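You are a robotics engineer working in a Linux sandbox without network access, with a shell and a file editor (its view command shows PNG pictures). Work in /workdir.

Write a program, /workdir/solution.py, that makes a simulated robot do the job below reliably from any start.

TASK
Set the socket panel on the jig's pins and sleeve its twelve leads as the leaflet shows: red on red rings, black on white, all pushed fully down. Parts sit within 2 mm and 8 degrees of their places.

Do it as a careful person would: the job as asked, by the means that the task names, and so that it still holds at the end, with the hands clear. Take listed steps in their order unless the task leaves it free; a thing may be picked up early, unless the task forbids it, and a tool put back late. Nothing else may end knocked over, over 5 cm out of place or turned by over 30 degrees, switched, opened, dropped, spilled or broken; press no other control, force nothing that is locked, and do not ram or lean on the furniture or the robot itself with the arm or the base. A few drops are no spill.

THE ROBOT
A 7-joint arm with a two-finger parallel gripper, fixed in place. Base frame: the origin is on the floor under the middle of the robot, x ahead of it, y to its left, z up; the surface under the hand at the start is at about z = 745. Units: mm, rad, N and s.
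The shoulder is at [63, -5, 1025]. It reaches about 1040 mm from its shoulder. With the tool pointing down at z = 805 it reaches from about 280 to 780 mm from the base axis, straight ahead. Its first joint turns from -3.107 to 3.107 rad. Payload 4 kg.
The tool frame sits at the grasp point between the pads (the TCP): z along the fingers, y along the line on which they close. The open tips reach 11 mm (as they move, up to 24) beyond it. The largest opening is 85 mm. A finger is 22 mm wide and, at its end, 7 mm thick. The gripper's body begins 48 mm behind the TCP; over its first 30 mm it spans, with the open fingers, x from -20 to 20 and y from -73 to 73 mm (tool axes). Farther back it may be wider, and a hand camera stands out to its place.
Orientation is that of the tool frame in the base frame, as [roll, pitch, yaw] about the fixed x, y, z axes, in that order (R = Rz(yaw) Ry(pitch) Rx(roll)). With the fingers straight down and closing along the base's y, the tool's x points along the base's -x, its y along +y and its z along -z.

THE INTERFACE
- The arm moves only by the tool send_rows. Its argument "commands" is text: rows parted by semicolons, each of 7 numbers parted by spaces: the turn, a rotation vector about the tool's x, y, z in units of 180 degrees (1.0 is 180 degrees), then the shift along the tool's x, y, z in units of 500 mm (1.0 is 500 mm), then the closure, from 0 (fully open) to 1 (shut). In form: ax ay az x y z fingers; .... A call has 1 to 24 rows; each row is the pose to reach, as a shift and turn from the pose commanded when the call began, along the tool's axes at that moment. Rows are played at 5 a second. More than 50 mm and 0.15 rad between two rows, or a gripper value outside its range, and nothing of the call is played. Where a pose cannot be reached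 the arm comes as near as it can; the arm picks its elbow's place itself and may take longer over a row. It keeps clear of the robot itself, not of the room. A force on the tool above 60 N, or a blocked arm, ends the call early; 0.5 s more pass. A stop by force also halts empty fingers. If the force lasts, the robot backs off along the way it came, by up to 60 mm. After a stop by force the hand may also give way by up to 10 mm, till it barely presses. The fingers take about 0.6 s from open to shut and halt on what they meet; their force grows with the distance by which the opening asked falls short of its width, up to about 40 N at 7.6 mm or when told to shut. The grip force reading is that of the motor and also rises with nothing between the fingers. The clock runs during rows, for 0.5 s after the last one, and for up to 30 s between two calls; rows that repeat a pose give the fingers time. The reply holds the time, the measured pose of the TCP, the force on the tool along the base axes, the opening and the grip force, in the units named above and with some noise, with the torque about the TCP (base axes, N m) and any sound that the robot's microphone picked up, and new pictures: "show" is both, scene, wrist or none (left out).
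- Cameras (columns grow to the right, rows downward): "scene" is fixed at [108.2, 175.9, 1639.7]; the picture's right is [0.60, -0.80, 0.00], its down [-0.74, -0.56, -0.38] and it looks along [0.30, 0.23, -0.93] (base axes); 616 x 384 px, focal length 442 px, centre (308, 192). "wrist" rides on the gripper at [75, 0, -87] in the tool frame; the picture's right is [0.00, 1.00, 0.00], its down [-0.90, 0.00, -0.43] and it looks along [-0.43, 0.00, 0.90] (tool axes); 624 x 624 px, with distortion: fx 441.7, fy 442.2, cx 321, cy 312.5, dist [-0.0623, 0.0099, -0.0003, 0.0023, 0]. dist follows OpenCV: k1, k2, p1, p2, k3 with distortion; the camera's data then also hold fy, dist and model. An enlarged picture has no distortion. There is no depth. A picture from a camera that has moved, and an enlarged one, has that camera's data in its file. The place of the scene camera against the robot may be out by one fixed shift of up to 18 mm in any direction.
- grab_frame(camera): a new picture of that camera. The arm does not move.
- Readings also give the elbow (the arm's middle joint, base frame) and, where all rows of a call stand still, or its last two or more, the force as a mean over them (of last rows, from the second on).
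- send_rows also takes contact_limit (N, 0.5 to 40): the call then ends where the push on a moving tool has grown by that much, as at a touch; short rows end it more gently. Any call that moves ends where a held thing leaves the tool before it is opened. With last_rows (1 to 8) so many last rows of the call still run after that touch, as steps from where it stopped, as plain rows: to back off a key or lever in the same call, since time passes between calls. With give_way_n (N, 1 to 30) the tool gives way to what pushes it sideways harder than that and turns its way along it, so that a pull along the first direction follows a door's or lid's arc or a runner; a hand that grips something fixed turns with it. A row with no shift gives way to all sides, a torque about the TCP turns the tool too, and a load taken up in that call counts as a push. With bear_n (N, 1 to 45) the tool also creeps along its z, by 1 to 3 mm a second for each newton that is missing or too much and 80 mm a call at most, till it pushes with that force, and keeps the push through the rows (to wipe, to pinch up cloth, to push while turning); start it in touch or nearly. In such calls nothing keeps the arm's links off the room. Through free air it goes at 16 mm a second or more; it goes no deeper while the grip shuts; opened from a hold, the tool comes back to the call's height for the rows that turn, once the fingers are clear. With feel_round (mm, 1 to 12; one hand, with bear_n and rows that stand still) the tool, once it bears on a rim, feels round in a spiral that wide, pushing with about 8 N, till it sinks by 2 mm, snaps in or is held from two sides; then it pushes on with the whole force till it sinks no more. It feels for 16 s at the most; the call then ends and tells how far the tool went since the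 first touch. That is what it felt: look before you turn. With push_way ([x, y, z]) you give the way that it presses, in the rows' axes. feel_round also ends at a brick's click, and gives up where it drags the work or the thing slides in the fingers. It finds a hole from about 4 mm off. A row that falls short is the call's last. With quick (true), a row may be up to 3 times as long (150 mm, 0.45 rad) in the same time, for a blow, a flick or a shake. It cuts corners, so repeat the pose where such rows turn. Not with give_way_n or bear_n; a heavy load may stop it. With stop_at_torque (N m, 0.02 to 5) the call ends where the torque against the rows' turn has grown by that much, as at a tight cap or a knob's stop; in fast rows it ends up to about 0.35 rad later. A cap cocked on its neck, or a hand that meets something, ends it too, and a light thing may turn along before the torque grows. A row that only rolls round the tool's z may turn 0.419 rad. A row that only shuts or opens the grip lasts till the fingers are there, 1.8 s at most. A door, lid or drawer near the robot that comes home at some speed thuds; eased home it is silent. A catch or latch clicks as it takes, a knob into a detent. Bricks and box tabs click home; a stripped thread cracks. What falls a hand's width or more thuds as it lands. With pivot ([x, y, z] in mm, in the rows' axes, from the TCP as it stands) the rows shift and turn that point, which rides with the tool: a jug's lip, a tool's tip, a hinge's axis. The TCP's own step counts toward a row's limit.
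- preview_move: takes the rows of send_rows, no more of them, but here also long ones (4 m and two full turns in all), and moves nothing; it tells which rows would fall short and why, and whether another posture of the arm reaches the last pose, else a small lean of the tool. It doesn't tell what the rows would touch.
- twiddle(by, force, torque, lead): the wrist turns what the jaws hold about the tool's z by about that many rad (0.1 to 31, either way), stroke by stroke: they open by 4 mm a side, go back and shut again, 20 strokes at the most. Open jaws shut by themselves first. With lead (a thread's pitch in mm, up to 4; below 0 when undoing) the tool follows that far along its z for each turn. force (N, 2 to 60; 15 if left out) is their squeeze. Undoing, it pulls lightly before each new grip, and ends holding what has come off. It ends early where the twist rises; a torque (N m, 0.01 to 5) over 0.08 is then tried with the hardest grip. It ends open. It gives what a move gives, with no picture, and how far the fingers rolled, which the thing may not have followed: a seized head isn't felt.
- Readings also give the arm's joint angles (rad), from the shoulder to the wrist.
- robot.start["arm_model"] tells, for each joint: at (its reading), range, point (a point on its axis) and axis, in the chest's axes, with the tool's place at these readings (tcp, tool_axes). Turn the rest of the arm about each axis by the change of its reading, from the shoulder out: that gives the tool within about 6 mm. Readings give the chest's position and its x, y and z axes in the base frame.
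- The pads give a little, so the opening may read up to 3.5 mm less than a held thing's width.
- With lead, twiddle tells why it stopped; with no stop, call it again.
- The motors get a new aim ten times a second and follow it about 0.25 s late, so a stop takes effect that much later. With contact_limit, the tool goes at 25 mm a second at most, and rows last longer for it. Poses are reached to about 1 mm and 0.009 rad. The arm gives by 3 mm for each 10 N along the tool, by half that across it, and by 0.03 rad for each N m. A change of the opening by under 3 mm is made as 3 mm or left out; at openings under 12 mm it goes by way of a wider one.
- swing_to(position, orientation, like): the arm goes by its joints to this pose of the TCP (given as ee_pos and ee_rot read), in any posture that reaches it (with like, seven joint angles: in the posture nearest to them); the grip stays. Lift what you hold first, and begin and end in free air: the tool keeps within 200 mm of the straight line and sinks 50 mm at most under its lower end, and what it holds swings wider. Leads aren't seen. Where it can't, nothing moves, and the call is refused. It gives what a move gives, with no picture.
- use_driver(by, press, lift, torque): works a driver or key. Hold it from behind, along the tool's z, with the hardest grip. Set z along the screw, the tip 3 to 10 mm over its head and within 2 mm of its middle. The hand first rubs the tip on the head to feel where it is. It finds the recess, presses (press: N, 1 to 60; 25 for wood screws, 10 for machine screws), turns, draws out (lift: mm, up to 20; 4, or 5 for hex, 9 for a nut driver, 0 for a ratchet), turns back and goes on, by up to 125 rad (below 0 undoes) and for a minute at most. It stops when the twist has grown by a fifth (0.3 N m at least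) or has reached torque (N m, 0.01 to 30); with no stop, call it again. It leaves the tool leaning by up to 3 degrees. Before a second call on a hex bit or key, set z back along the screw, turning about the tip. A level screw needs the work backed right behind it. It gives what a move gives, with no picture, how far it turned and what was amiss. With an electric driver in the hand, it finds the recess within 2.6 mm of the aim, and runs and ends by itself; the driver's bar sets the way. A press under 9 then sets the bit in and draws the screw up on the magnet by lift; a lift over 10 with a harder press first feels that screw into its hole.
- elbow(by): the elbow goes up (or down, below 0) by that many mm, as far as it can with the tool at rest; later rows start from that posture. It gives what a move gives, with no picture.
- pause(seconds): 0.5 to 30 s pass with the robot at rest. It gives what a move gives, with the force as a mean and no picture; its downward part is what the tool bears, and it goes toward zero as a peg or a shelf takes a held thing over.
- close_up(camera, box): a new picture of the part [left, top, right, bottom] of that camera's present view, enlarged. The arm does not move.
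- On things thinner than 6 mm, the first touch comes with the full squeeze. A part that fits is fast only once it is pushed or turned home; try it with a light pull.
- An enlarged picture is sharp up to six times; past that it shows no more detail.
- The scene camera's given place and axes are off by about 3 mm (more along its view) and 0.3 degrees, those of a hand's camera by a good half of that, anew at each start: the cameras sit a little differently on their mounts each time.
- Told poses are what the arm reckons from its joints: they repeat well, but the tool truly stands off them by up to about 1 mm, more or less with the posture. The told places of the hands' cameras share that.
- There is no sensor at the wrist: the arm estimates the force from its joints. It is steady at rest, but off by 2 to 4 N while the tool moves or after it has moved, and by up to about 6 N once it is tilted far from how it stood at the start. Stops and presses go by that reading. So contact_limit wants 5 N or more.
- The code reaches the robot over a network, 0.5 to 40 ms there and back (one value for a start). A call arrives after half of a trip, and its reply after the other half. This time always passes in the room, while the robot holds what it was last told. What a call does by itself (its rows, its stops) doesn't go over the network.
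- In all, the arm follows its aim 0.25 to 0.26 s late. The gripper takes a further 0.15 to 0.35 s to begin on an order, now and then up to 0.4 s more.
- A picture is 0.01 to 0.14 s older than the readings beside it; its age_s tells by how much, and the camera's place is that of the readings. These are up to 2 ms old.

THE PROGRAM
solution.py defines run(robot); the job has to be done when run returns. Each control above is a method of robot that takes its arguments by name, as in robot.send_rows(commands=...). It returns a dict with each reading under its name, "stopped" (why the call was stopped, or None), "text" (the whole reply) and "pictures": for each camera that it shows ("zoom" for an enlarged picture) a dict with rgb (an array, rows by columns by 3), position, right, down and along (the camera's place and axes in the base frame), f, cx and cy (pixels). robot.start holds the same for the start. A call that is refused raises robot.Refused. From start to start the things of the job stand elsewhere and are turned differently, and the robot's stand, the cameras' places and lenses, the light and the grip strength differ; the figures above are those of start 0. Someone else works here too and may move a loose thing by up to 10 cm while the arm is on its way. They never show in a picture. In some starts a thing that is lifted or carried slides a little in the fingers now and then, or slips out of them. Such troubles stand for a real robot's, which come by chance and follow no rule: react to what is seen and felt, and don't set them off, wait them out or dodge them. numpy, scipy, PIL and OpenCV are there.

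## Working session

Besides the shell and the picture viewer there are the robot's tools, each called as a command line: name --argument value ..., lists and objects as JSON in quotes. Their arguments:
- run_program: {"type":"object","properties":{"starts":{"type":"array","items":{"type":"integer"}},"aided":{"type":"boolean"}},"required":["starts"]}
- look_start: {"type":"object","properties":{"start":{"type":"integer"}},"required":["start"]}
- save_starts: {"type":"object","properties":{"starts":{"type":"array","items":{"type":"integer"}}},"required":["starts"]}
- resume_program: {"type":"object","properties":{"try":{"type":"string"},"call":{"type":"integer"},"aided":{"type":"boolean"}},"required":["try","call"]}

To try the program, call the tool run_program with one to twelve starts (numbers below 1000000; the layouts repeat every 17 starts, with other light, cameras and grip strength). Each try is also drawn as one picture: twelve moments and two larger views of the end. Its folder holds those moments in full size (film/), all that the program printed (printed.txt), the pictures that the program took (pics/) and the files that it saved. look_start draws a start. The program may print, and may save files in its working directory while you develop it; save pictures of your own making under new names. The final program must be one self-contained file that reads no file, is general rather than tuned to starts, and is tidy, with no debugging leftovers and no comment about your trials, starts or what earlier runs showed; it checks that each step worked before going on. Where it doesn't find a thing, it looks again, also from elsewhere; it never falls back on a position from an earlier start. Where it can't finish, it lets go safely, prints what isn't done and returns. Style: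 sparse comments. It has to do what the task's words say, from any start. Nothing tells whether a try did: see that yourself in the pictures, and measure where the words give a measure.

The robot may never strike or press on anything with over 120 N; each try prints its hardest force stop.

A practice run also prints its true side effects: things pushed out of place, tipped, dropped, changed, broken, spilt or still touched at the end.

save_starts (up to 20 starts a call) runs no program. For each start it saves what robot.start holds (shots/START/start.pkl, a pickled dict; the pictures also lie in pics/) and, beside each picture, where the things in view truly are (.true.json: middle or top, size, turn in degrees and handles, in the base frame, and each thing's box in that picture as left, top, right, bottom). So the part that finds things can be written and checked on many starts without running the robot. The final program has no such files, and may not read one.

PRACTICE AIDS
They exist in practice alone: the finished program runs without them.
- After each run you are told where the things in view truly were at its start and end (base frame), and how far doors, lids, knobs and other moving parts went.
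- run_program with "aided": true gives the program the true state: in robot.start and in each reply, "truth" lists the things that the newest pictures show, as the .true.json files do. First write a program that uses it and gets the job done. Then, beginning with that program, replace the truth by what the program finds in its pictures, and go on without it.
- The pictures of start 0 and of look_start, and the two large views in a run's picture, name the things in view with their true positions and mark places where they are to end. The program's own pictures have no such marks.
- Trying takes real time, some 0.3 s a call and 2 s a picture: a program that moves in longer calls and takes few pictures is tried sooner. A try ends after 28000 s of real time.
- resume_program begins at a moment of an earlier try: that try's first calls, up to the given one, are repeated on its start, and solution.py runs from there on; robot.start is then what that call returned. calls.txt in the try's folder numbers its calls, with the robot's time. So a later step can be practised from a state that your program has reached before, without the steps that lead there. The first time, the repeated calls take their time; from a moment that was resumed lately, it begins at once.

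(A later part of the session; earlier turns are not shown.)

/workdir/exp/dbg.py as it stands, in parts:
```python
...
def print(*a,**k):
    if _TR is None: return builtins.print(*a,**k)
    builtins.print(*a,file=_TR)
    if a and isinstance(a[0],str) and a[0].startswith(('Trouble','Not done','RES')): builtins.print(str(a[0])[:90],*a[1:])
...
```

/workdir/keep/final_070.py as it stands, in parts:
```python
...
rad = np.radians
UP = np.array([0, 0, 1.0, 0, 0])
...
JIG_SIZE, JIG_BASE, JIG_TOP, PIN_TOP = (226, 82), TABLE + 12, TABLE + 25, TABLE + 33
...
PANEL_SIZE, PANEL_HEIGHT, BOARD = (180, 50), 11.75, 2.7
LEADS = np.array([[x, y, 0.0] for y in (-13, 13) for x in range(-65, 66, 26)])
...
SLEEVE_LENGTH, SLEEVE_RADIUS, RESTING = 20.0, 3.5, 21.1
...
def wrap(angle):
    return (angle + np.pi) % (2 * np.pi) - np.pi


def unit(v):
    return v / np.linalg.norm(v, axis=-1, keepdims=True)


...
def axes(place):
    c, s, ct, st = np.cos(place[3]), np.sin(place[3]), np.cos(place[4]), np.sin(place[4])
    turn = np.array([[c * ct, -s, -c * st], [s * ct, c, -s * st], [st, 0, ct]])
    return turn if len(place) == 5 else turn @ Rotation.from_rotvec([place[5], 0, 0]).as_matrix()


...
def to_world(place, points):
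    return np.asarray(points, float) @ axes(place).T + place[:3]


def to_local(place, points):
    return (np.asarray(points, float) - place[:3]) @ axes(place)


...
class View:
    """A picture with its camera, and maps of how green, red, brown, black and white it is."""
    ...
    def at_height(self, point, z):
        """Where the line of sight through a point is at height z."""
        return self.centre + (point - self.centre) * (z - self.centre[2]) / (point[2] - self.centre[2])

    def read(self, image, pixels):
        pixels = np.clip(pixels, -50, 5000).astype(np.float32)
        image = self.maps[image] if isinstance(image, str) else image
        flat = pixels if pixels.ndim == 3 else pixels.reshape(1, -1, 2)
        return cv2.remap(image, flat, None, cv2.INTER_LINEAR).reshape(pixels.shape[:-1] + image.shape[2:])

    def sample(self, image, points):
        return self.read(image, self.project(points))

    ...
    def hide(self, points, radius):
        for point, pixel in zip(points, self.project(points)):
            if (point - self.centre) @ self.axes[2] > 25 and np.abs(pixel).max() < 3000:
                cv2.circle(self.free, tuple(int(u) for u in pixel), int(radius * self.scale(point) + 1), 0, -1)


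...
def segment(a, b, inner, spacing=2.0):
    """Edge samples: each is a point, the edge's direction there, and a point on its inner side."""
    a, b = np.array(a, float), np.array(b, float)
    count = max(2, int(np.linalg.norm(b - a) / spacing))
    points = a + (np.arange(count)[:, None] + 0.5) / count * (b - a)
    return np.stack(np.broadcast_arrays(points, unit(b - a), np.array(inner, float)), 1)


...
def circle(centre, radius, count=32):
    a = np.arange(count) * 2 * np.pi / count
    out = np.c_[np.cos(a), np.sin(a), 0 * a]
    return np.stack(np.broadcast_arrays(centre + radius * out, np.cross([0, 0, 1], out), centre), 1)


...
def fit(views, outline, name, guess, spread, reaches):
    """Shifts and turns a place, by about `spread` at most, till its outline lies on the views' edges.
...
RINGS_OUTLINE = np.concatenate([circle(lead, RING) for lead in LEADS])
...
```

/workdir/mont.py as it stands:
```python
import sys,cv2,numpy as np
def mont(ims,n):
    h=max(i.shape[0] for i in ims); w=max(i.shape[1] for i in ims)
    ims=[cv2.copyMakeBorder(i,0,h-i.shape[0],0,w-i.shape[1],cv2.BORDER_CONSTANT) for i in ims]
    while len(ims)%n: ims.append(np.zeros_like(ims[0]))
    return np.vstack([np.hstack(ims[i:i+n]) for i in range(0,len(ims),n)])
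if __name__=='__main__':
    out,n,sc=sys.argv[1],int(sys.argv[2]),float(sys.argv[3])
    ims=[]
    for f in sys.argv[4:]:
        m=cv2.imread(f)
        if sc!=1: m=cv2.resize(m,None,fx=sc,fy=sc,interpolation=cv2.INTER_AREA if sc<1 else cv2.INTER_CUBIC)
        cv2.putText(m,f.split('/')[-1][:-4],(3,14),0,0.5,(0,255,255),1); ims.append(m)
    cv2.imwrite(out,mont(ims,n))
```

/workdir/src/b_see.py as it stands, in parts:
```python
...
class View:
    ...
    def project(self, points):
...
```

View /workdir/exp/m.png

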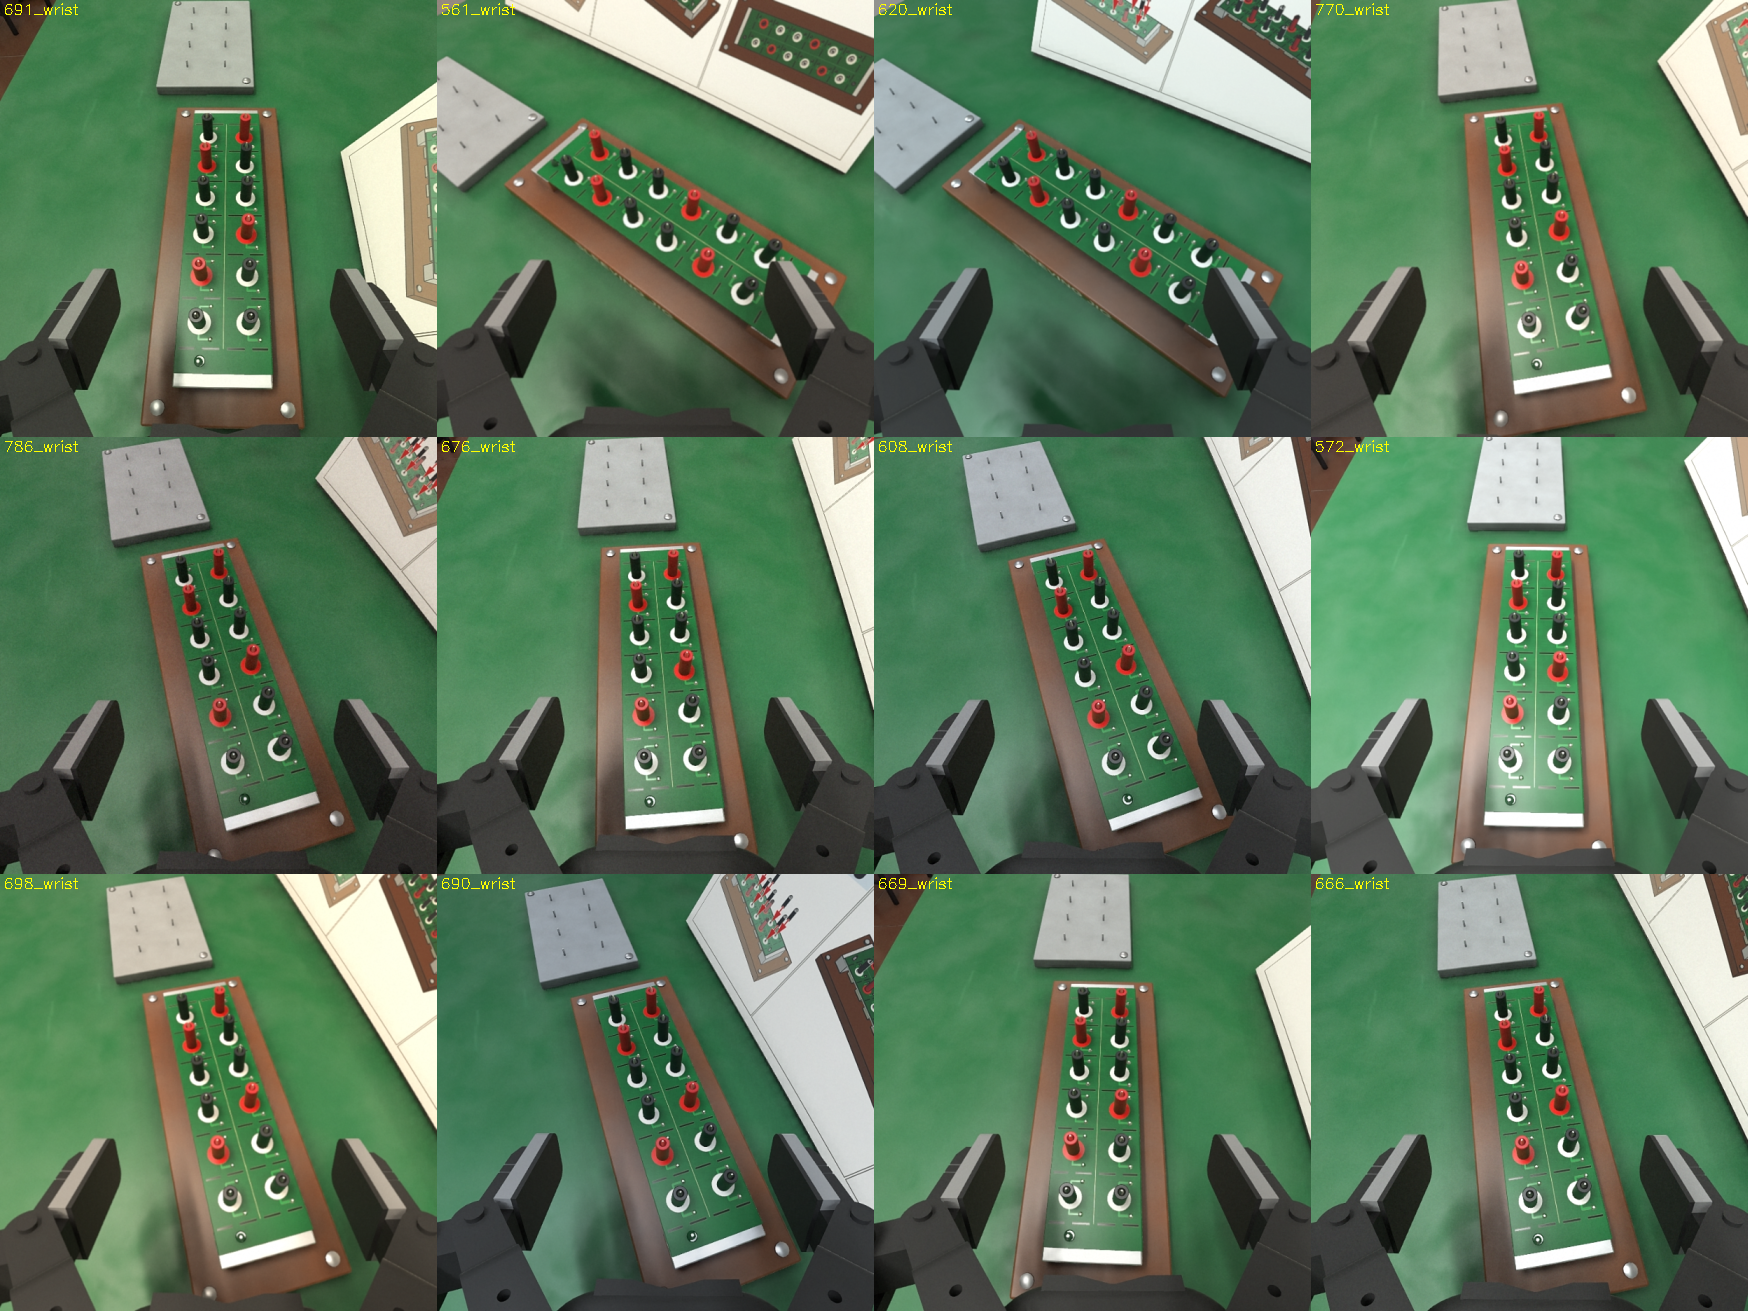

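```bash
cd /workdir; cat > meas.py <<'E'
import sys,glob,json,cv2,numpy as np
G={}; exec(open('keep/final_070.py').read(),G); globals().update({k:v for k,v in G.items() if not k.startswith('__')})
np.set_printoptions(precision=1,suppress=True,linewidth=200)
def load(f):
    p=json.load(open(f[:-4]+'.json')); p['rgb']=cv2.imread(f)[:,:,::-1]; return View(p)
def measure(f):
    v=load(f); mid=v.at_height(v.centre+v.axes[2],JIG_TOP+BOARD)
    best=None
    for h in rad(np.arange(-75,-10,3)):
        g=np.r_[mid,h,0]
        s=v.sample('ring',to_world(g,np.concatenate([circle(l,5,12)[:,0] for l in LEADS]))).mean()
        if best is None or s>best[0]: best=s,g
    g=best[1]; bare=copy.copy(v); bare.free=v.free.copy()
    for lead in to_world(g,LEADS): bare.hide(lead+np.arange(2,RESTING,2)[:,None]*[0,0,1],SLEEVE_RADIUS+1)
    p,_=fit([bare],RINGS_OUTLINE,'ring',g,[3,3,1,0.05,0],(4.5,2.5,1.5))
    p,sh=fit([bare],RINGS_OUTLINE,'ring',p,[1,1,2,0.01,0],(1.5,0.8,0.5))
    hs=[]
    for lead in to_world(p,LEADS):
        red=np.median(v.sample('red',circle(lead+[0,0,15],2,12)[:,0]))>0.2
        img=v.maps['red'] if red else -v.maps['green']*3+v.maps['dark']*0.5
        away=unit(np.r_[(lead-v.centre)[:2],0])
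        def out(eye):
            c=circle(np.zeros(3),SLEEVE_RADIUS,48); return c[c[:,0]@away>-0.6]
        top,s=fit([v],out,img,np.r_[lead+[0,0,20.5],0,0],[0.05,0.05,2,0,0],(1.5,1,0.6))
        hs.append((top[2]-p[2]) if s>0.5 else np.nan)
    ends=np.concatenate([segment([x,-23,0],[x,23,0],[0,0,0],1) for x in (-96,96)]+[segment([x*91,y,0],[x*95,y,0],[x*93,0,0],0.5) for x in (-1,1) for y in (-25,25)])
    j,sj=fit([v],ends,'white',p-UP*BOARD,[2,2,0,0.02,0],(2.5,1.5,0.8))
    return sh,np.array(hs),to_local(j,p[:3])[:2],np.degrees(wrap(p[3]-j[3])),sj
if __name__=='__main__':
    for a in sys.argv[1:]:
        f=a if a.endswith('.png') else sorted(glob.glob(a+'/pics/*wrist.png'),key=lambda s:int(s.split('/')[-1].split('_')[0]))[-1]
        sh,hs,d,t,sj=measure(f); print(a[5:17],f'{sh:.2f}',hs,f'mean {np.nanmean(hs):.2f} panel',d,f'{t:.1f} deg {sj:.2f}')
E
python meas.py runs/069_start318 runs/069_start320 runs/070_*; grep -n "check_leads" runs/069_start331/trace.txt
```

```text
069_start318 1.00 [20.  19.7 19.5 19.8 20.1 19.1 20.  19.6 19.6 20.1 19.7 19.9] mean 19.75 panel [-0.1  0. ] -0.0 deg 0.88
069_start320 1.00 [19.7 19.7 19.5 19.7 20.2 19.1 19.7  nan 19.7 20.2 19.6 20.3] mean 19.77 panel [ 0.2 -0.1] -0.1 deg 0.90
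070_start400 0.98 [19.7 20.  19.5 19.6 19.8  nan 19.7  nan 19.6 19.8 19.5 19.9] mean 19.72 panel [0.  0.2] -0.1 deg 0.89
070_start401 1.00 [19.4 20.1 20.2 19.5 20.1 19.6 20.3  nan  nan 20.1  nan  nan] mean 19.90 panel [0.8 0.2] -0.0 deg 0.60
070_start402 0.98 [19.4 20.  20.2 19.7 20.1 19.8 20.2  nan  nan 20.1  nan  nan] mean 19.93 panel [0.6 0.2] -0.0 deg 0.63
070_start403 1.00 [20.  19.8 19.3 19.6 19.7 19.  19.9 19.4 19.4 19.8 19.2 19.9] mean 19.58 panel [ 0.1 -0.1] -0.0 deg 0.86
070_start404 0.98 [20.1 19.8 19.4 19.6 19.7 19.2 19.9 19.7 19.5 19.8 19.4 19.5] mean 19.62 panel [ 0.4 -0.1] -0.1 deg 0.92
070_start405 0.97 [19.7 19.8 19.5 19.8 19.7 19.  19.9 18.8 19.3 19.8 19.6 19. ] mean 19.49 panel [ 0.1 -0.1] -0.1 deg 0.88
070_start406 0.97 [20.7 19.8 19.5 19.8 19.9 18.6 20.1 19.6 19.5 19.8 19.8 19.9] mean 19.76 panel [ 0.8 -0.2] -0.2 deg 0.90
070_start407 1.00 [19.8 19.7 19.4 19.7 19.7 18.6 19.7  nan 19.6 19.8 19.3 19.8] mean 19.56 panel [0.  0.5] 0.1 deg 0.88
070_start408 1.00 [20.2 19.8 19.3 19.6 20.  19.7 20.  19.7 19.6 20.1 19.6 19.7] mean 19.77 panel [ 0. -0.] -0.0 deg 0.89
070_start409 0.99 [20.9 19.9 19.7 19.7 19.8 18.8 20.  19.5 19.7 19.9 19.7 19.8] mean 19.79 panel [ 0.8 -0. ] -0.0 deg 0.88
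070_start410 0.97 [19.7 19.9 19.4 19.8 19.9  nan 19.7  nan 19.4 20.  19.6 19.9] mean 19.74 panel [-0.1  0.5] 0.0 deg 0.90
070_start411 0.99 [19.9 19.7 19.4 19.8 19.9 18.8 19.9 19.2 19.8 19.9 19.7 19.8] mean 19.65 panel [-0.  0.] -0.0 deg 0.89
104:[348s #201] check_leads
106:  check_leads -> [1] []
396:[1114s #699] check_leads
398:  check_leads -> [0, 1, 2, 3, 4, 5, 6, 7, 8, 9, 10, 11] [0, 1, 2, 3, 4, 5, 6, 7, 8, 9, 10, 11]
```

```bash
cd /workdir; python - <<'E'
from meas import *
from mont import mont
ims=[]
for a in ('069_start318','070_start403','069_start321','070_start406','070_start409','070_start404'):
    f=sorted(glob.glob(f'runs/{a}/pics/*wrist.png'),key=lambda s:int(s.split('/')[-1].split('_')[0]))[-1]
    v=load(f); mid=v.at_height(v.centre+v.axes[2],JIG_TOP+BOARD)
    g=max((np.r_[mid,h,0] for h in rad(np.arange(-75,-10,3))),key=lambda g:v.sample('ring',to_world(g,np.concatenate([circle(l,5,12)[:,0] for l in LEADS]))).mean())
    p,_=fit([v],RINGS_OUTLINE,'ring',g,[3,3,1,0.05,0],(4.5,2.5,1.5,0.8))
    u=v.project(to_world(p,LEADS[0])+[0,0,12]).astype(int); m=cv2.imread(f)[u[1]-32:u[1]+32,u[0]-28:u[0]+72]
    m=cv2.resize(m,None,fx=6,fy=6,interpolation=cv2.INTER_CUBIC); cv2.putText(m,a,(4,20),0,.7,(0,255,255),2); ims.append(m)
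    print(a,measure(f)[1][:3])
cv2.imwrite('exp/m.png',mont(ims,3))
E
python - <<'E'
import re
for r in ('406','409'):
    L=open(f'/workdir/runs/070_start{r}/calls.txt').read().split('\n')
    z=[i for i,l in enumerate(L) if 'close_up' in l][-8:]
    print(r,[b-a for a,b in zip(z,z[1:]+[len(L)])])
E
```

```text
069_start318 [20.  19.7 19.5]
070_start403 [20.  19.8 19.3]
069_start321 [20.6 20.2 19.5]
070_start406 [20.7 19.8 19.5]
070_start409 [20.9 19.9 19.7]
070_start404 [20.1 19.8 19.4]
406 [11, 12, 10, 10, 9, 10, 10, 18]
409 [11, 9, 9, 9, 9, 8, 11, 17]
```

View /workdir/exp/m.png

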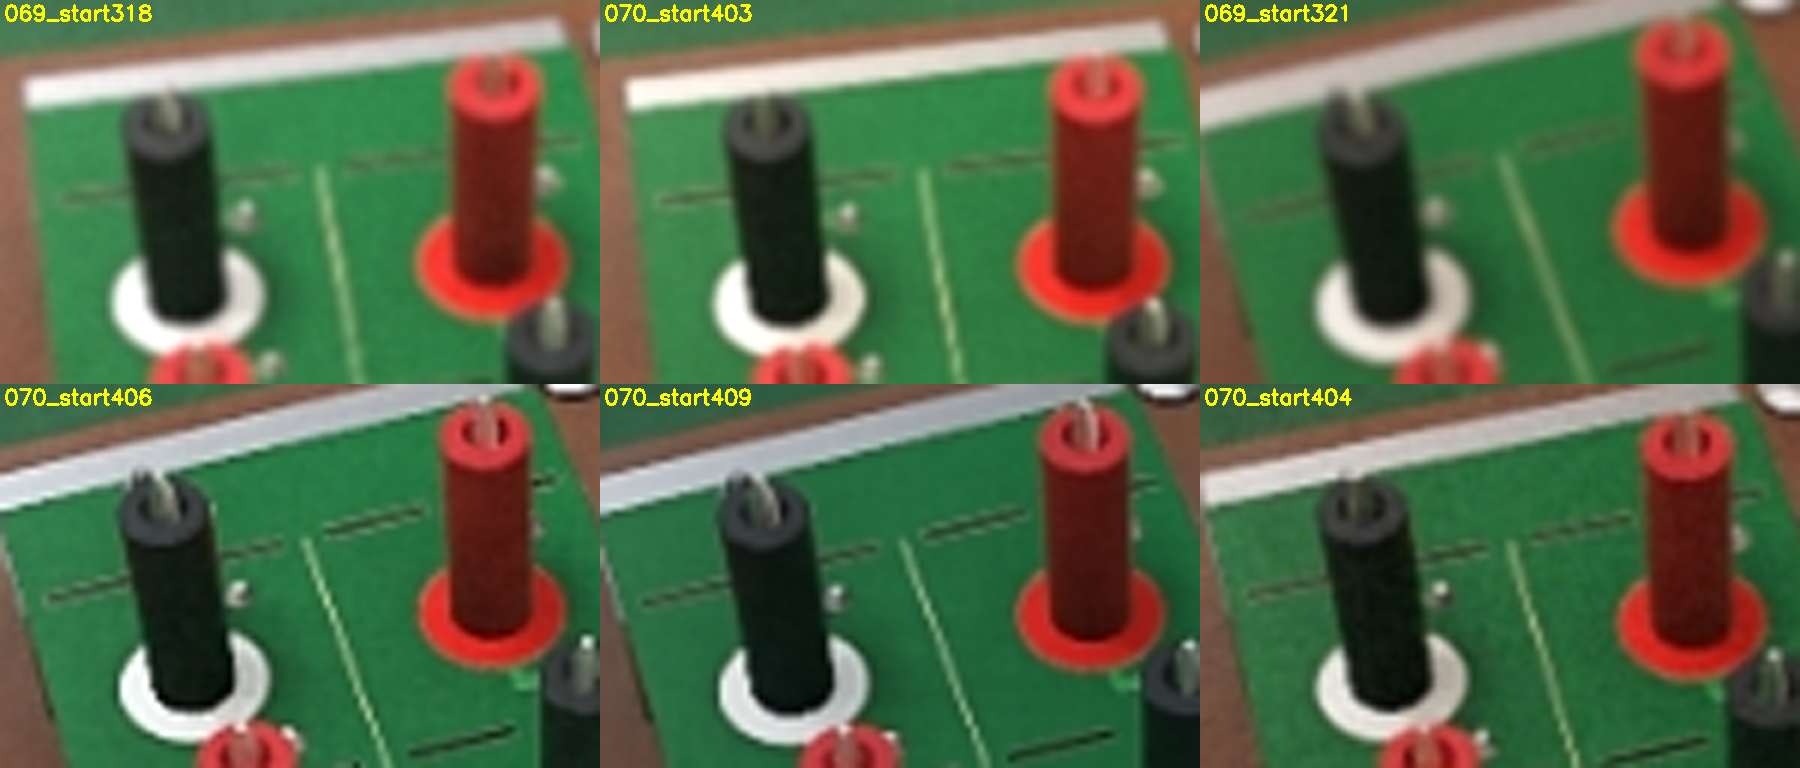

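run_program --starts '[412,413,414,415,416,429,430,431,432,433,434,435]'

```text
start 412: the program ran to its end; ended at 858 s after 560 calls; force stops 0; side effects: none; picture: runs/071_start412/film.png
truly, at the start (base frame, mm): twelve-up socket panel middle [450.0, 243.0, 763.0], turned -46.0 degrees; long black sleeve middle [109.0, 552.0, 749.0], turned 39.0 degrees; long black sleeve middle [191.0, 658.0, 748.0], turned -18.0 degrees; long black sleeve middle [175.0, 688.0, 749.0], turned -51.0 degrees; long black sleeve middle [239.0, 547.0, 759.0], turned -98.0 degrees; long red sleeve middle [372.0, 373.0, 749.0], turned 45.0 degrees; long red sleeve middle [487.0, 122.0, 749.0], turned -27.0 degrees
truly, at the end (base frame, mm):

start 413: the program ran to its end; ended at 828 s after 550 calls; force stops 0; side effects: none; picture: runs/071_start413/film.png
truly, at the start (base frame, mm): twelve-up socket panel middle [481.0, 209.0, 763.0], turned -16.0 degrees; long black sleeve middle [178.0, 441.0, 749.0], turned 62.0 degrees; long black sleeve middle [384.0, 329.0, 749.0], turned 174.0 degrees; long black sleeve middle [499.0, 414.0, 761.0], turned 177.0 degrees; long black sleeve middle [268.0, 384.0, 749.0], turned 98.0 degrees; long black sleeve middle [438.0, 462.0, 761.0], turned -149.0 degrees; long black sleeve middle [199.0, 464.0, 748.0], turned 24.0 degrees; long black sleeve middle [287.0, 442.0, 749.0], turned 159.0 degrees; long black sleeve middle [313.0, 518.0, 759.0], turned -180.0 degrees; long red sleeve middle [516.0, 481.0, 749.0], turned -155.0 degrees; long red sleeve middle [677.0, 155.0, 749.0], turned 142.0 degrees; long red sleeve middle [371.0, 505.0, 748.0], turned -160.0 degrees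; long red sleeve middle [640.0, 387.0, 749.0], turned 116.0 degrees
truly, at the end (base frame, mm): twelve-up socket panel middle [461.0, 412.0, 779.0], turned -45.0 degrees; long black sleeve middle [406.0, 449.0, 783.0], turned -44.0 degrees; long black sleeve middle [443.0, 449.0, 783.0], turned -33.0 degrees; long black sleeve middle [498.0, 394.0, 783.0], turned -179.0 degrees; long black sleeve middle [443.0, 412.0, 783.0], turned -44.0 degrees; long black sleeve middle [461.0, 430.0, 783.0], turned -124.0 degrees; long black sleeve middle [498.0, 357.0, 783.0], turned -53.0 degrees; long black sleeve middle [461.0, 394.0, 783.0], turned -54.0 degrees; long black sleeve middle [516.0, 375.0, 783.0], turned -45.0 degrees; long red sleeve middle [424.0, 467.0, 783.0], turned -44.0 degrees; long red sleeve middle [424.0, 430.0, 783.0], turned -46.0 degrees; long red sleeve middle [479.0, 412.0, 783.0], turned 134.0 degrees; long red sleeve middle [479.0, 375.0, 783.0], turned 136.0 degrees; leaflet middle [610.0, 621.0, 878.0], turned -39.0 degrees

start 414: the program ran to its end; ended at 1137 s after 714 calls; force stops 0; side effects: none; picture: runs/071_start414/film.png
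truly, at the start (base frame, mm): twelve-up socket panel middle [384.0, 446.0, 763.0], turned -42.0 degrees; long black sleeve middle [256.0, 503.0, 749.0], turned -6.0 degrees; long black sleeve middle [474.0, 460.0, 749.0], turned -170.0 degrees; long black sleeve middle [547.0, 273.0, 749.0], turned 174.0 degrees; long black sleeve middle [360.0, 375.0, 749.0], turned 25.0 degrees; long black sleeve middle [483.0, 508.0, 761.0], turned -59.0 degrees; long black sleeve middle [367.0, 563.0, 759.0], turned 70.0 degrees; long black sleeve middle [523.0, 476.0, 761.0], turned 90.0 degrees; long black sleeve middle [570.0, 425.0, 760.0], turned 171.0 degrees; long red sleeve middle [518.0, 315.0, 749.0], turned -141.0 degrees; long red sleeve middle [545.0, 348.0, 749.0], turned 62.0 degrees; long red sleeve middle [572.0, 480.0, 761.0], turned -110.0 degrees
truly, at the end (base frame, mm): 
Trouble: the arm was stopped: stopped in row 13: the held thing left the tool; the commanded pose is now the measured one.

start 415: the program ran to its end; ended at 964 s after 619 calls; force stops 0; side effects: none; picture: runs/071_start415/film.png
truly, at the start (base frame, mm): twelve-up socket panel middle [347.0, 300.0, 763.0], turned -55.0 degrees; long black sleeve middle [244.0, 422.0, 749.0], turned -63.0 degrees; long black sleeve middle [353.0, 549.0, 759.0], turned 82.0 degrees; long black sleeve middle [256.0, 509.0, 749.0], turned 97.0 degrees; long black sleeve middle [270.0, 459.0, 749.0], turned -44.0 degrees; long black sleeve middle [398.0, 381.0, 749.0], turned -154.0 degrees; long black sleeve middle [175.0, 482.0, 749.0], turned -103.0 degrees; long black sleeve middle [307.0, 545.0, 759.0], turned 24.0 degrees; long black sleeve middle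 [603.0, 301.0, 748.0], turned -59.0 degrees; long red sleeve middle [523.0, 432.0, 749.0], turned 54.0 degrees; long red sleeve middle [419.0, 345.0, 749.0], turned 14.0 degrees; long red sleeve middle [618.0, 212.0, 759.0], turned -160.0 degrees; long red sleeve middle [520.0, 341.0, 761.0], turned -120.0 degrees
truly, at the end (base frame, mm):

start 416: the program ran to its end; ended at 1009 s after 645 calls; force stops 0; side effects: none; picture: runs/071_start416/film.png
truly, at the start (base frame, mm): twelve-up socket panel middle [310.0, 354.0, 763.0], turned 151.0 degrees; long black sleeve middle [352.0, 613.0, 749.0], turned -10.0 degrees; long black sleeve middle [309.0, 464.0, 749.0], turned 88.0 degrees; long black sleeve middle [329.0, 491.0, 761.0], turned -152.0 degrees; long black sleeve middle [427.0, 361.0, 748.0], turned -114.0 degrees; long black sleeve middle [379.0, 389.0, 749.0], turned 119.0 degrees; long black sleeve middle [510.0, 414.0, 761.0], turned -56.0 degrees; long black sleeve middle [319.0, 760.0, 749.0], turned -132.0 degrees; long black sleeve middle [282.0, 740.0, 749.0], turned -116.0 degrees; long red sleeve middle [570.0, 400.0, 749.0], turned 79.0 degrees; long red sleeve middle [642.0, 301.0, 749.0], turned 137.0 degrees; long red sleeve middle [433.0, 234.0, 749.0], turned -59.0 degrees; long red sleeve middle [722.0, 278.0, 749.0], turned -99.0 degrees; leaflet middle [540.0, 634.0, 878.0], turned -45.0 degrees
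truly, at the end (base frame, mm): 
Trouble: the arm was stopped: stopped in row 11: the held thing left the tool; the commanded pose is now the measured one.

start 429: the program ran to its end; ended at 1211 s after 716 calls; force stops 0; side effects: none; picture: runs/071_start429/film.png
truly, at the start (base frame, mm): twelve-up socket panel middle [450.0, 243.0, 763.0], turned -46.0 degrees; long black sleeve middle [109.0, 552.0, 749.0], turned 39.0 degrees; long black sleeve middle [243.0, 736.0, 749.0], turned 6.0 degrees; long black sleeve middle [191.0, 658.0, 748.0], turned -18.0 degrees; long black sleeve middle [348.0, 404.0, 749.0], turned 174.0 degrees; long black sleeve middle [175.0, 688.0, 749.0], turned -51.0 degrees; long black sleeve middle [149.0, 559.0, 749.0], turned -8.0 degrees; long black sleeve middle [239.0, 547.0, 759.0], turned -98.0 degrees; long black sleeve middle [379.0, 608.0, 749.0], turned 110.0 degrees; long red sleeve middle [372.0, 373.0, 749.0], turned 45.0 degrees; long red sleeve middle [457.0, 523.0, 749.0], turned 21.0 degrees; long red sleeve middle [411.0, 554.0, 748.0], turned -126.0 degrees
truly, at the end (base frame, mm): twelve-up socket panel middle [405.0, 372.0, 776.0], turned 27.0 degrees; long black sleeve middle [109.0, 552.0, 749.0], turned 39.0 degrees; long black sleeve middle [191.0, 658.0, 748.0], turned -18.0 degrees; long black sleeve middle [348.0, 404.0, 749.0], turned 174.0 degrees; long black sleeve middle [175.0, 688.0, 749.0], turned -51.0 degrees; long black sleeve middle [149.0, 559.0, 749.0], turned -8.0 degrees; long black sleeve middle [239.0, 547.0, 759.0], turned -98.0 degrees; long black sleeve middle [379.0, 608.0, 749.0], turned 110.0 degrees; long red sleeve middle [444.0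, 377.0, 787.0], turned 32.0 degrees; long red sleeve middle [410.0, 388.0, 783.0], turned 23.0 degrees; long red sleeve middle [341.0, 354.0, 770.0], turned -122.0 degrees; long red sleeve middle [376.0, 342.0, 773.0], turned 27.0 degrees; leaflet middle [542.0, 650.0, 878.0], turned -42.0 degrees
Trouble: the rings are not seen where they were.
Trouble: no red sleeve could be taken.
Trouble: the rings are not seen where they were.
Trouble: the rings are not seen where they were.
Trouble: the rings are not seen where they were.
Trouble: the rings are not seen where they were.
Trouble: the rings are not seen where they were.
Trouble: the rings are not seen where they were.
Not done: 11 leads are bare and 1 sleeves are not pushed home.

start 430: the program ran to its end; ended at 876 s after 569 calls; force stops 0; side effects: none; picture: runs/071_start430/film.png
truly, at the start (base frame, mm): twelve-up socket panel middle [481.0, 209.0, 763.0], turned -16.0 degrees; long black sleeve middle [384.0, 329.0, 749.0], turned 174.0 degrees; long black sleeve middle [499.0, 414.0, 761.0], turned 177.0 degrees; long black sleeve middle [268.0, 384.0, 749.0], turned 98.0 degrees; long black sleeve middle [438.0, 462.0, 761.0], turned -149.0 degrees; long black sleeve middle [199.0, 464.0, 748.0], turned 24.0 degrees; long black sleeve middle [287.0, 442.0, 749.0], turned 159.0 degrees; long black sleeve middle [313.0, 518.0, 759.0], turned -180.0 degrees; long red sleeve middle [516.0, 481.0, 749.0], turned -155.0 degrees; long red sleeve middle [677.0, 155.0, 749.0], turned 142.0 degrees; long red sleeve middle [371.0, 505.0, 748.0], turned -160.0 degrees; long red sleeve middle [640.0, 387.0, 749.0], turned 116.0 degrees; leaflet middle [610.0, 621.0, 878.0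], turned -39.0 degrees
truly, at the end (base frame, mm):

start 431: the program ran to its end; ended at 1009 s after 652 calls; force stops 0; side effects: none; picture: runs/071_start431/film.png
truly, at the start (base frame, mm): twelve-up socket panel middle [384.0, 446.0, 763.0], turned -42.0 degrees; long black sleeve middle [256.0, 503.0, 749.0], turned -6.0 degrees; long black sleeve middle [474.0, 460.0, 749.0], turned -170.0 degrees; long black sleeve middle [547.0, 273.0, 749.0], turned 174.0 degrees; long black sleeve middle [360.0, 375.0, 749.0], turned 25.0 degrees; long black sleeve middle [483.0, 508.0, 761.0], turned -59.0 degrees; long black sleeve middle [367.0, 563.0, 759.0], turned 70.0 degrees; long black sleeve middle [523.0, 476.0, 761.0], turned 90.0 degrees; long black sleeve middle [570.0, 425.0, 760.0], turned 171.0 degrees; long red sleeve middle [518.0, 315.0, 749.0], turned -141.0 degrees; long red sleeve middle [545.0, 348.0, 749.0], turned 62.0 degrees; long red sleeve middle [695.0, 390.0, 749.0], turned -97.0 degrees; long red sleeve middle [572.0, 480.0, 761.0], turned -110.0 degrees
truly, at the end (base frame, mm):

start 432: the program ran to its end; ended at 1315 s after 806 calls; force stops 0; side effects: none; picture: runs/071_start432/film.png
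truly, at the start (base frame, mm): twelve-up socket panel middle [347.0, 300.0, 763.0], turned -55.0 degrees; long black sleeve middle [244.0, 422.0, 749.0], turned -63.0 degrees; long black sleeve middle [353.0, 549.0, 759.0], turned 82.0 degrees; long black sleeve middle [256.0, 509.0, 749.0], turned 97.0 degrees; long black sleeve middle [270.0, 459.0, 749.0], turned -44.0 degrees; long black sleeve middle [398.0, 381.0, 749.0], turned -154.0 degrees; long black sleeve middle [175.0, 482.0, 749.0], turned -103.0 degrees; long black sleeve middle [307.0, 545.0, 759.0], turned 24.0 degrees; long black sleeve middle [603.0, 301.0, 748.0], turned -59.0 degrees; long red sleeve middle [523.0, 432.0, 749.0], turned 54.0 degrees; long red sleeve middle [419.0, 345.0, 749.0], turned 14.0 degrees; long red sleeve middle [618.0, 212.0, 759.0], turned -160.0 degrees; long red sleeve middle [520.0, 341.0, 761.0], turned -120.0 degrees
truly, at the end (base frame, mm): 
Trouble: the arm was stopped: stopped in row 7: the held thing left the tool; the commanded pose is now the measured one.
Trouble: the arm was stopped: stopped in row 6: the held thing left the tool; the commanded pose is now the measured one.
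Trouble: the arm was stopped: stopped in row 5: the held thing left the tool; the commanded pose is now the measured one.

start 433: the program ran to its end; ended at 956 s after 608 calls; force stops 0; side effects: none; picture: runs/071_start433/film.png
truly, at the start (base frame, mm): twelve-up socket panel middle [310.0, 354.0, 763.0], turned 151.0 degrees; long black sleeve middle [352.0, 613.0, 749.0], turned -10.0 degrees; long black sleeve middle [309.0, 464.0, 749.0], turned 88.0 degrees; long black sleeve middle [329.0, 491.0, 761.0], turned -152.0 degrees; long black sleeve middle [427.0, 361.0, 748.0], turned -114.0 degrees; long black sleeve middle [379.0, 389.0, 749.0], turned 119.0 degrees; long black sleeve middle [510.0, 414.0, 761.0], turned -56.0 degrees; long black sleeve middle [319.0, 760.0, 749.0], turned -132.0 degrees; long black sleeve middle [282.0, 740.0, 749.0], turned -116.0 degrees; long red sleeve middle [570.0, 400.0, 749.0], turned 79.0 degrees; long red sleeve middle [642.0, 301.0, 749.0], turned 137.0 degrees; long red sleeve middle [433.0, 234.0, 749.0], turned -59.0 degrees; long red sleeve middle [722.0, 278.0, 749.0], turned -99.0 degrees; leaflet middle [540.0, 634.0, 878.0], turned -45.0 degrees
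truly, at the end (base frame, mm):

start 434: the program ran to its end; ended at 1080 s after 685 calls; force stops 0; side effects: none; picture: runs/071_start434/film.png
truly, at the start (base frame, mm): twelve-up socket panel middle [338.0, 333.0, 763.0], turned -55.0 degrees; long black sleeve middle [356.0, 477.0, 761.0], turned 47.0 degrees; long black sleeve middle [408.0, 554.0, 749.0], turned -171.0 degrees; long black sleeve middle [392.0, 461.0, 761.0], turned 156.0 degrees; long black sleeve middle [381.0, 582.0, 749.0], turned -140.0 degrees; long black sleeve middle [205.0, 494.0, 749.0], turned 167.0 degrees; long black sleeve middle [422.0, 525.0, 748.0], turned -72.0 degrees; long red sleeve middle [289.0, 464.0, 749.0], turned -99.0 degrees; long red sleeve middle [630.0, 304.0, 748.0], turned 21.0 degrees; long red sleeve middle [418.0, 339.0, 749.0], turned -125.0 degrees; long red sleeve middle [478.0, 474.0, 749.0], turned -135.0 degrees
truly, at the end (base frame, mm): 
Trouble: the arm was stopped: stopped in row 5: the held thing left the tool; the commanded pose is now the measured one.

start 435: the program ran to its end; ended at 855 s after 561 calls; force stops 0; side effects: none; picture: runs/071_start435/film.png
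truly, at the start (base frame, mm): twelve-up socket panel middle [452.0, 385.0, 763.0], turned 89.0 degrees; long black sleeve middle [246.0, 602.0, 749.0], turned -15.0 degrees; long black sleeve middle [328.0, 510.0, 749.0], turned 77.0 degrees; long black sleeve middle [598.0, 528.0, 749.0], turned -108.0 degrees; long black sleeve middle [617.0, 286.0, 749.0], turned -92.0 degrees; long black sleeve middle [304.0, 651.0, 749.0], turned 75.0 degrees; long black sleeve middle [569.0, 586.0, 749.0], turned 137.0 degrees; long black sleeve middle [345.0, 470.0, 748.0], turned -161.0 degrees; long red sleeve middle [565.0, 502.0, 760.0], turned -70.0 degrees; long red sleeve middle [580.0, 230.0, 749.0], turned 161.0 degrees; long red sleeve middle [559.0, 257.0, 749.0], turned 117.0 degrees; long red sleeve middle [651.0, 157.0, 749.0], turned -169.0 degrees
truly, at the end (base frame, mm):
```

```bash
cd /workdir; cmp solution.py keep/final_070.py && echo same; ls runs/071_start429/film; ls runs/071_start429/pics/*.png | wc -l; ls runs/071_start429/pics/*.png | xargs -n1 basename | tr '\n' ' '
```

```text
same
00_0s.png
01_49s.png
02_100s.png
03_145s.png
04_201s.png
05_278s.png
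06_433s.png
07_597s.png
08_743s.png
09_873s.png
10_1086s.png
11_1211s.png
167
000_scene.png 000_wrist.png 006_wrist.png 009_wrist.png 011_wrist.png 014_wrist.png 016_wrist.png 020_wrist.png 025_wrist.png 030_wrist.png 040_wrist.png 046_wrist.png 049_wrist.png 055_wrist.png 058_wrist.png 062_wrist.png 067_zoom.png 082_zoom.png 083_zoom.png 093_zoom.png 097_zoom.png 110_zoom.png 111_zoom.png 121_zoom.png 125_wrist.png 130_zoom.png 143_zoom.png 144_zoom.png 153_zoom.png 158_zoom.png 178_zoom.png 190_zoom.png 191_zoom.png 200_zoom.png 205_zoom.png 215_zoom.png 227_zoom.png 238_zoom.png 255_zoom.png 269_zoom.png 270_zoom.png 288_wrist.png 292_wrist.png 295_wrist.png 298_wrist.png 302_wrist.png 307_zoom.png 312_wrist.png 316_wrist.png 319_wrist.png 322_wrist.png 325_wrist.png 329_wrist.png 333_zoom.png 351_zoom.png 355_wrist.png 359_wrist.png 362_wrist.png 366_wrist.png 369_wrist.png 372_wrist.png 375_wrist.png 379_wrist.png 384_zoom.png 389_wrist.png 395_zoom.png 399_wrist.png 403_wrist.png 406_wrist.png 409_wrist.png 413_wrist.png 416_wrist.png 419_wrist.png 422_wrist.png 427_zoom.png 433_wrist.png 438_zoom.png 442_wrist.png 446_wrist.png 449_wrist.png 453_wrist.png 456_wrist.png 459_wrist.png 462_wrist.png 467_zoom.png 473_wrist.png 477_wrist.png 480_wrist.png 483_wrist.png 486_wrist.png 489_wrist.png 493_wrist.png 496_wrist.png 500_zoom.png 504_wrist.png 508_zoom.png 512_wrist.png 516_wrist.png 520_wrist.png 523_wrist.png 526_wrist.png 529_wrist.png 532_wrist.png 535_wrist.png 540_zoom.png 546_wrist.png 551_zoom.png 555_wrist.png 559_wrist.png 562_wrist.png 565_wrist.png 569_wrist.png 572_wrist.png 575_wrist.png 580_zoom.png 585_wrist.png 589_wrist.png 592_wrist.png 595_wrist.png 599_wrist.png 602_wrist.png 605_wrist.png 610_zoom.png 615_wrist.png 619_wrist.png 622_wrist.png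 625_wrist.png 629_wrist.png 632_wrist.png 635_wrist.png 638_wrist.png 643_zoom.png 648_wrist.png 653_zoom.png 658_wrist.png 662_wrist.png 665_wrist.png 668_wrist.png 671_wrist.png 674_wrist.png 677_wrist.png 680_wrist.png 684_zoom.png 688_wrist.png 693_zoom.png 697_wrist.png 701_wrist.png 704_wrist.png 707_wrist.png 710_wrist.png 713_wrist.png 716_wrist.png 720_zoom.png 725_wrist.png 729_wrist.png 732_wrist.png 735_wrist.png 738_wrist.png 741_wrist.png 744_wrist.png 747_wrist.png 751_wrist.png 755_wrist.png 759_wrist.png 763_wrist.png 767_wrist.png 771_wrist.png 
```

View /workdir/runs/071_start429/film.png

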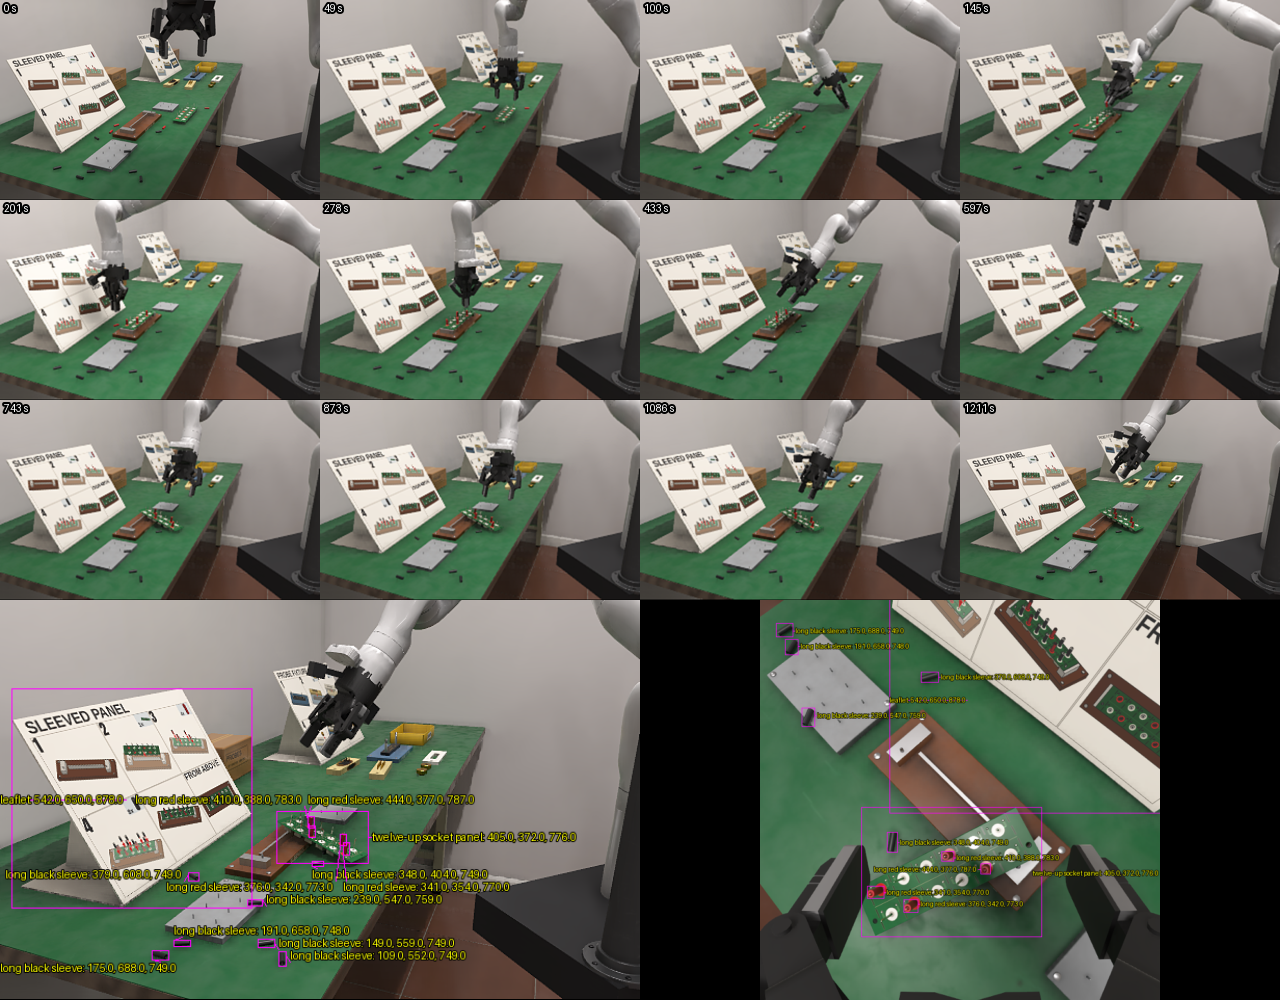

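```bash
cd /workdir; p=runs/071_start429/pics; python mont.py exp/m.png 5 0.58 $p/227_zoom.png $p/238_zoom.png $p/255_zoom.png $p/269_zoom.png $p/270_zoom.png $p/288_wrist.png $p/292_wrist.png $p/295_wrist.png $p/298_wrist.png $p/302_wrist.png $p/307_zoom.png $p/312_wrist.png $p/329_wrist.png $p/333_zoom.png $p/351_zoom.png $p/355_wrist.png $p/359_wrist.png $p/362_wrist.png $p/366_wrist.png $p/379_wrist.png; sed -n '225,335p' runs/071_start429/calls.txt | awk '{printf "%s:%s:%s  ",$1,$2,substr($4,1,5)}'
```

```text
225:336.6:send_  226:337.7:send_  227:339.4:send_  228:341.2:send_  229:341.4:previ  230:346.4:send_  231:351.3:send_  232:352.8:send_  233:352.8:close  234:352.9:close  235:354.4:send_  236:354.4:previ  237:359.4:send_  238:364.3:send_  239:365.4:send_  240:367.7:send_  241:370.0:send_  242:371.1:send_  243:372.6:send_  244:374.4:send_  245:374.5:previ  246:379.4:send_  247:384.3:send_  248:385.4:send_  249:387.4:send_  250:387.4:grab_  251:387.5:previ  252:392.4:send_  253:394.3:send_  254:394.3:grab_  255:394.5:previ  256:397.0:send_  257:397.0:grab_  258:397.1:previ  259:399.6:send_  260:399.6:grab_  261:410.0:previ  262:412.7:send_  263:412.7:grab_  264:414.7:previ  265:419.6:send_  266:420.7:send_  267:422.6:send_  268:422.6:close  269:422.7:previ  270:427.6:send_  271:429.4:send_  272:431.3:send_  273:431.3:grab_  274:432.7:previ  275:434.2:send_  276:434.2:grab_  277:435.5:previ  278:439.8:send_  279:439.8:grab_  280:439.9:previ  281:442.4:send_  282:442.4:grab_  283:442.5:previ  284:445.0:send_  285:445.0:grab_  286:453.5:previ  287:456.2:send_  288:456.2:grab_  289:458.0:previ  290:461.5:send_  291:463.6:send_  292:463.6:close  293:466.2:send_  294:467.6:send_  295:469.3:send_  296:470.6:send_  297:472.5:send_  298:473.6:send_  299:475.1:send_  300:476.8:send_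  301:476.9:previ  302:481.4:send_  303:483.2:send_  304:484.3:send_  305:485.9:send_  306:487.6:send_  307:487.6:previ  308:490.8:send_  309:490.8:close  310:490.9:previ  311:493.6:send_  312:495.5:send_  313:495.5:grab_  314:496.6:previ  315:501.5:send_  316:502.6:send_  317:502.6:grab_  318:502.8:previ  319:505.3:send_  320:505.3:grab_  321:505.4:previ  322:507.9:send_  323:507.9:grab_  324:517.0:previ  325:520.9:send_  326:520.9:grab_  327:521.9:previ  328:525.6:send_  329:525.6:grab_  330:527.4:previ  331:530.9:send_  332:531.0:grab_  333:532.2:previ  334:535.9:send_  335:535.9:grab_  
```

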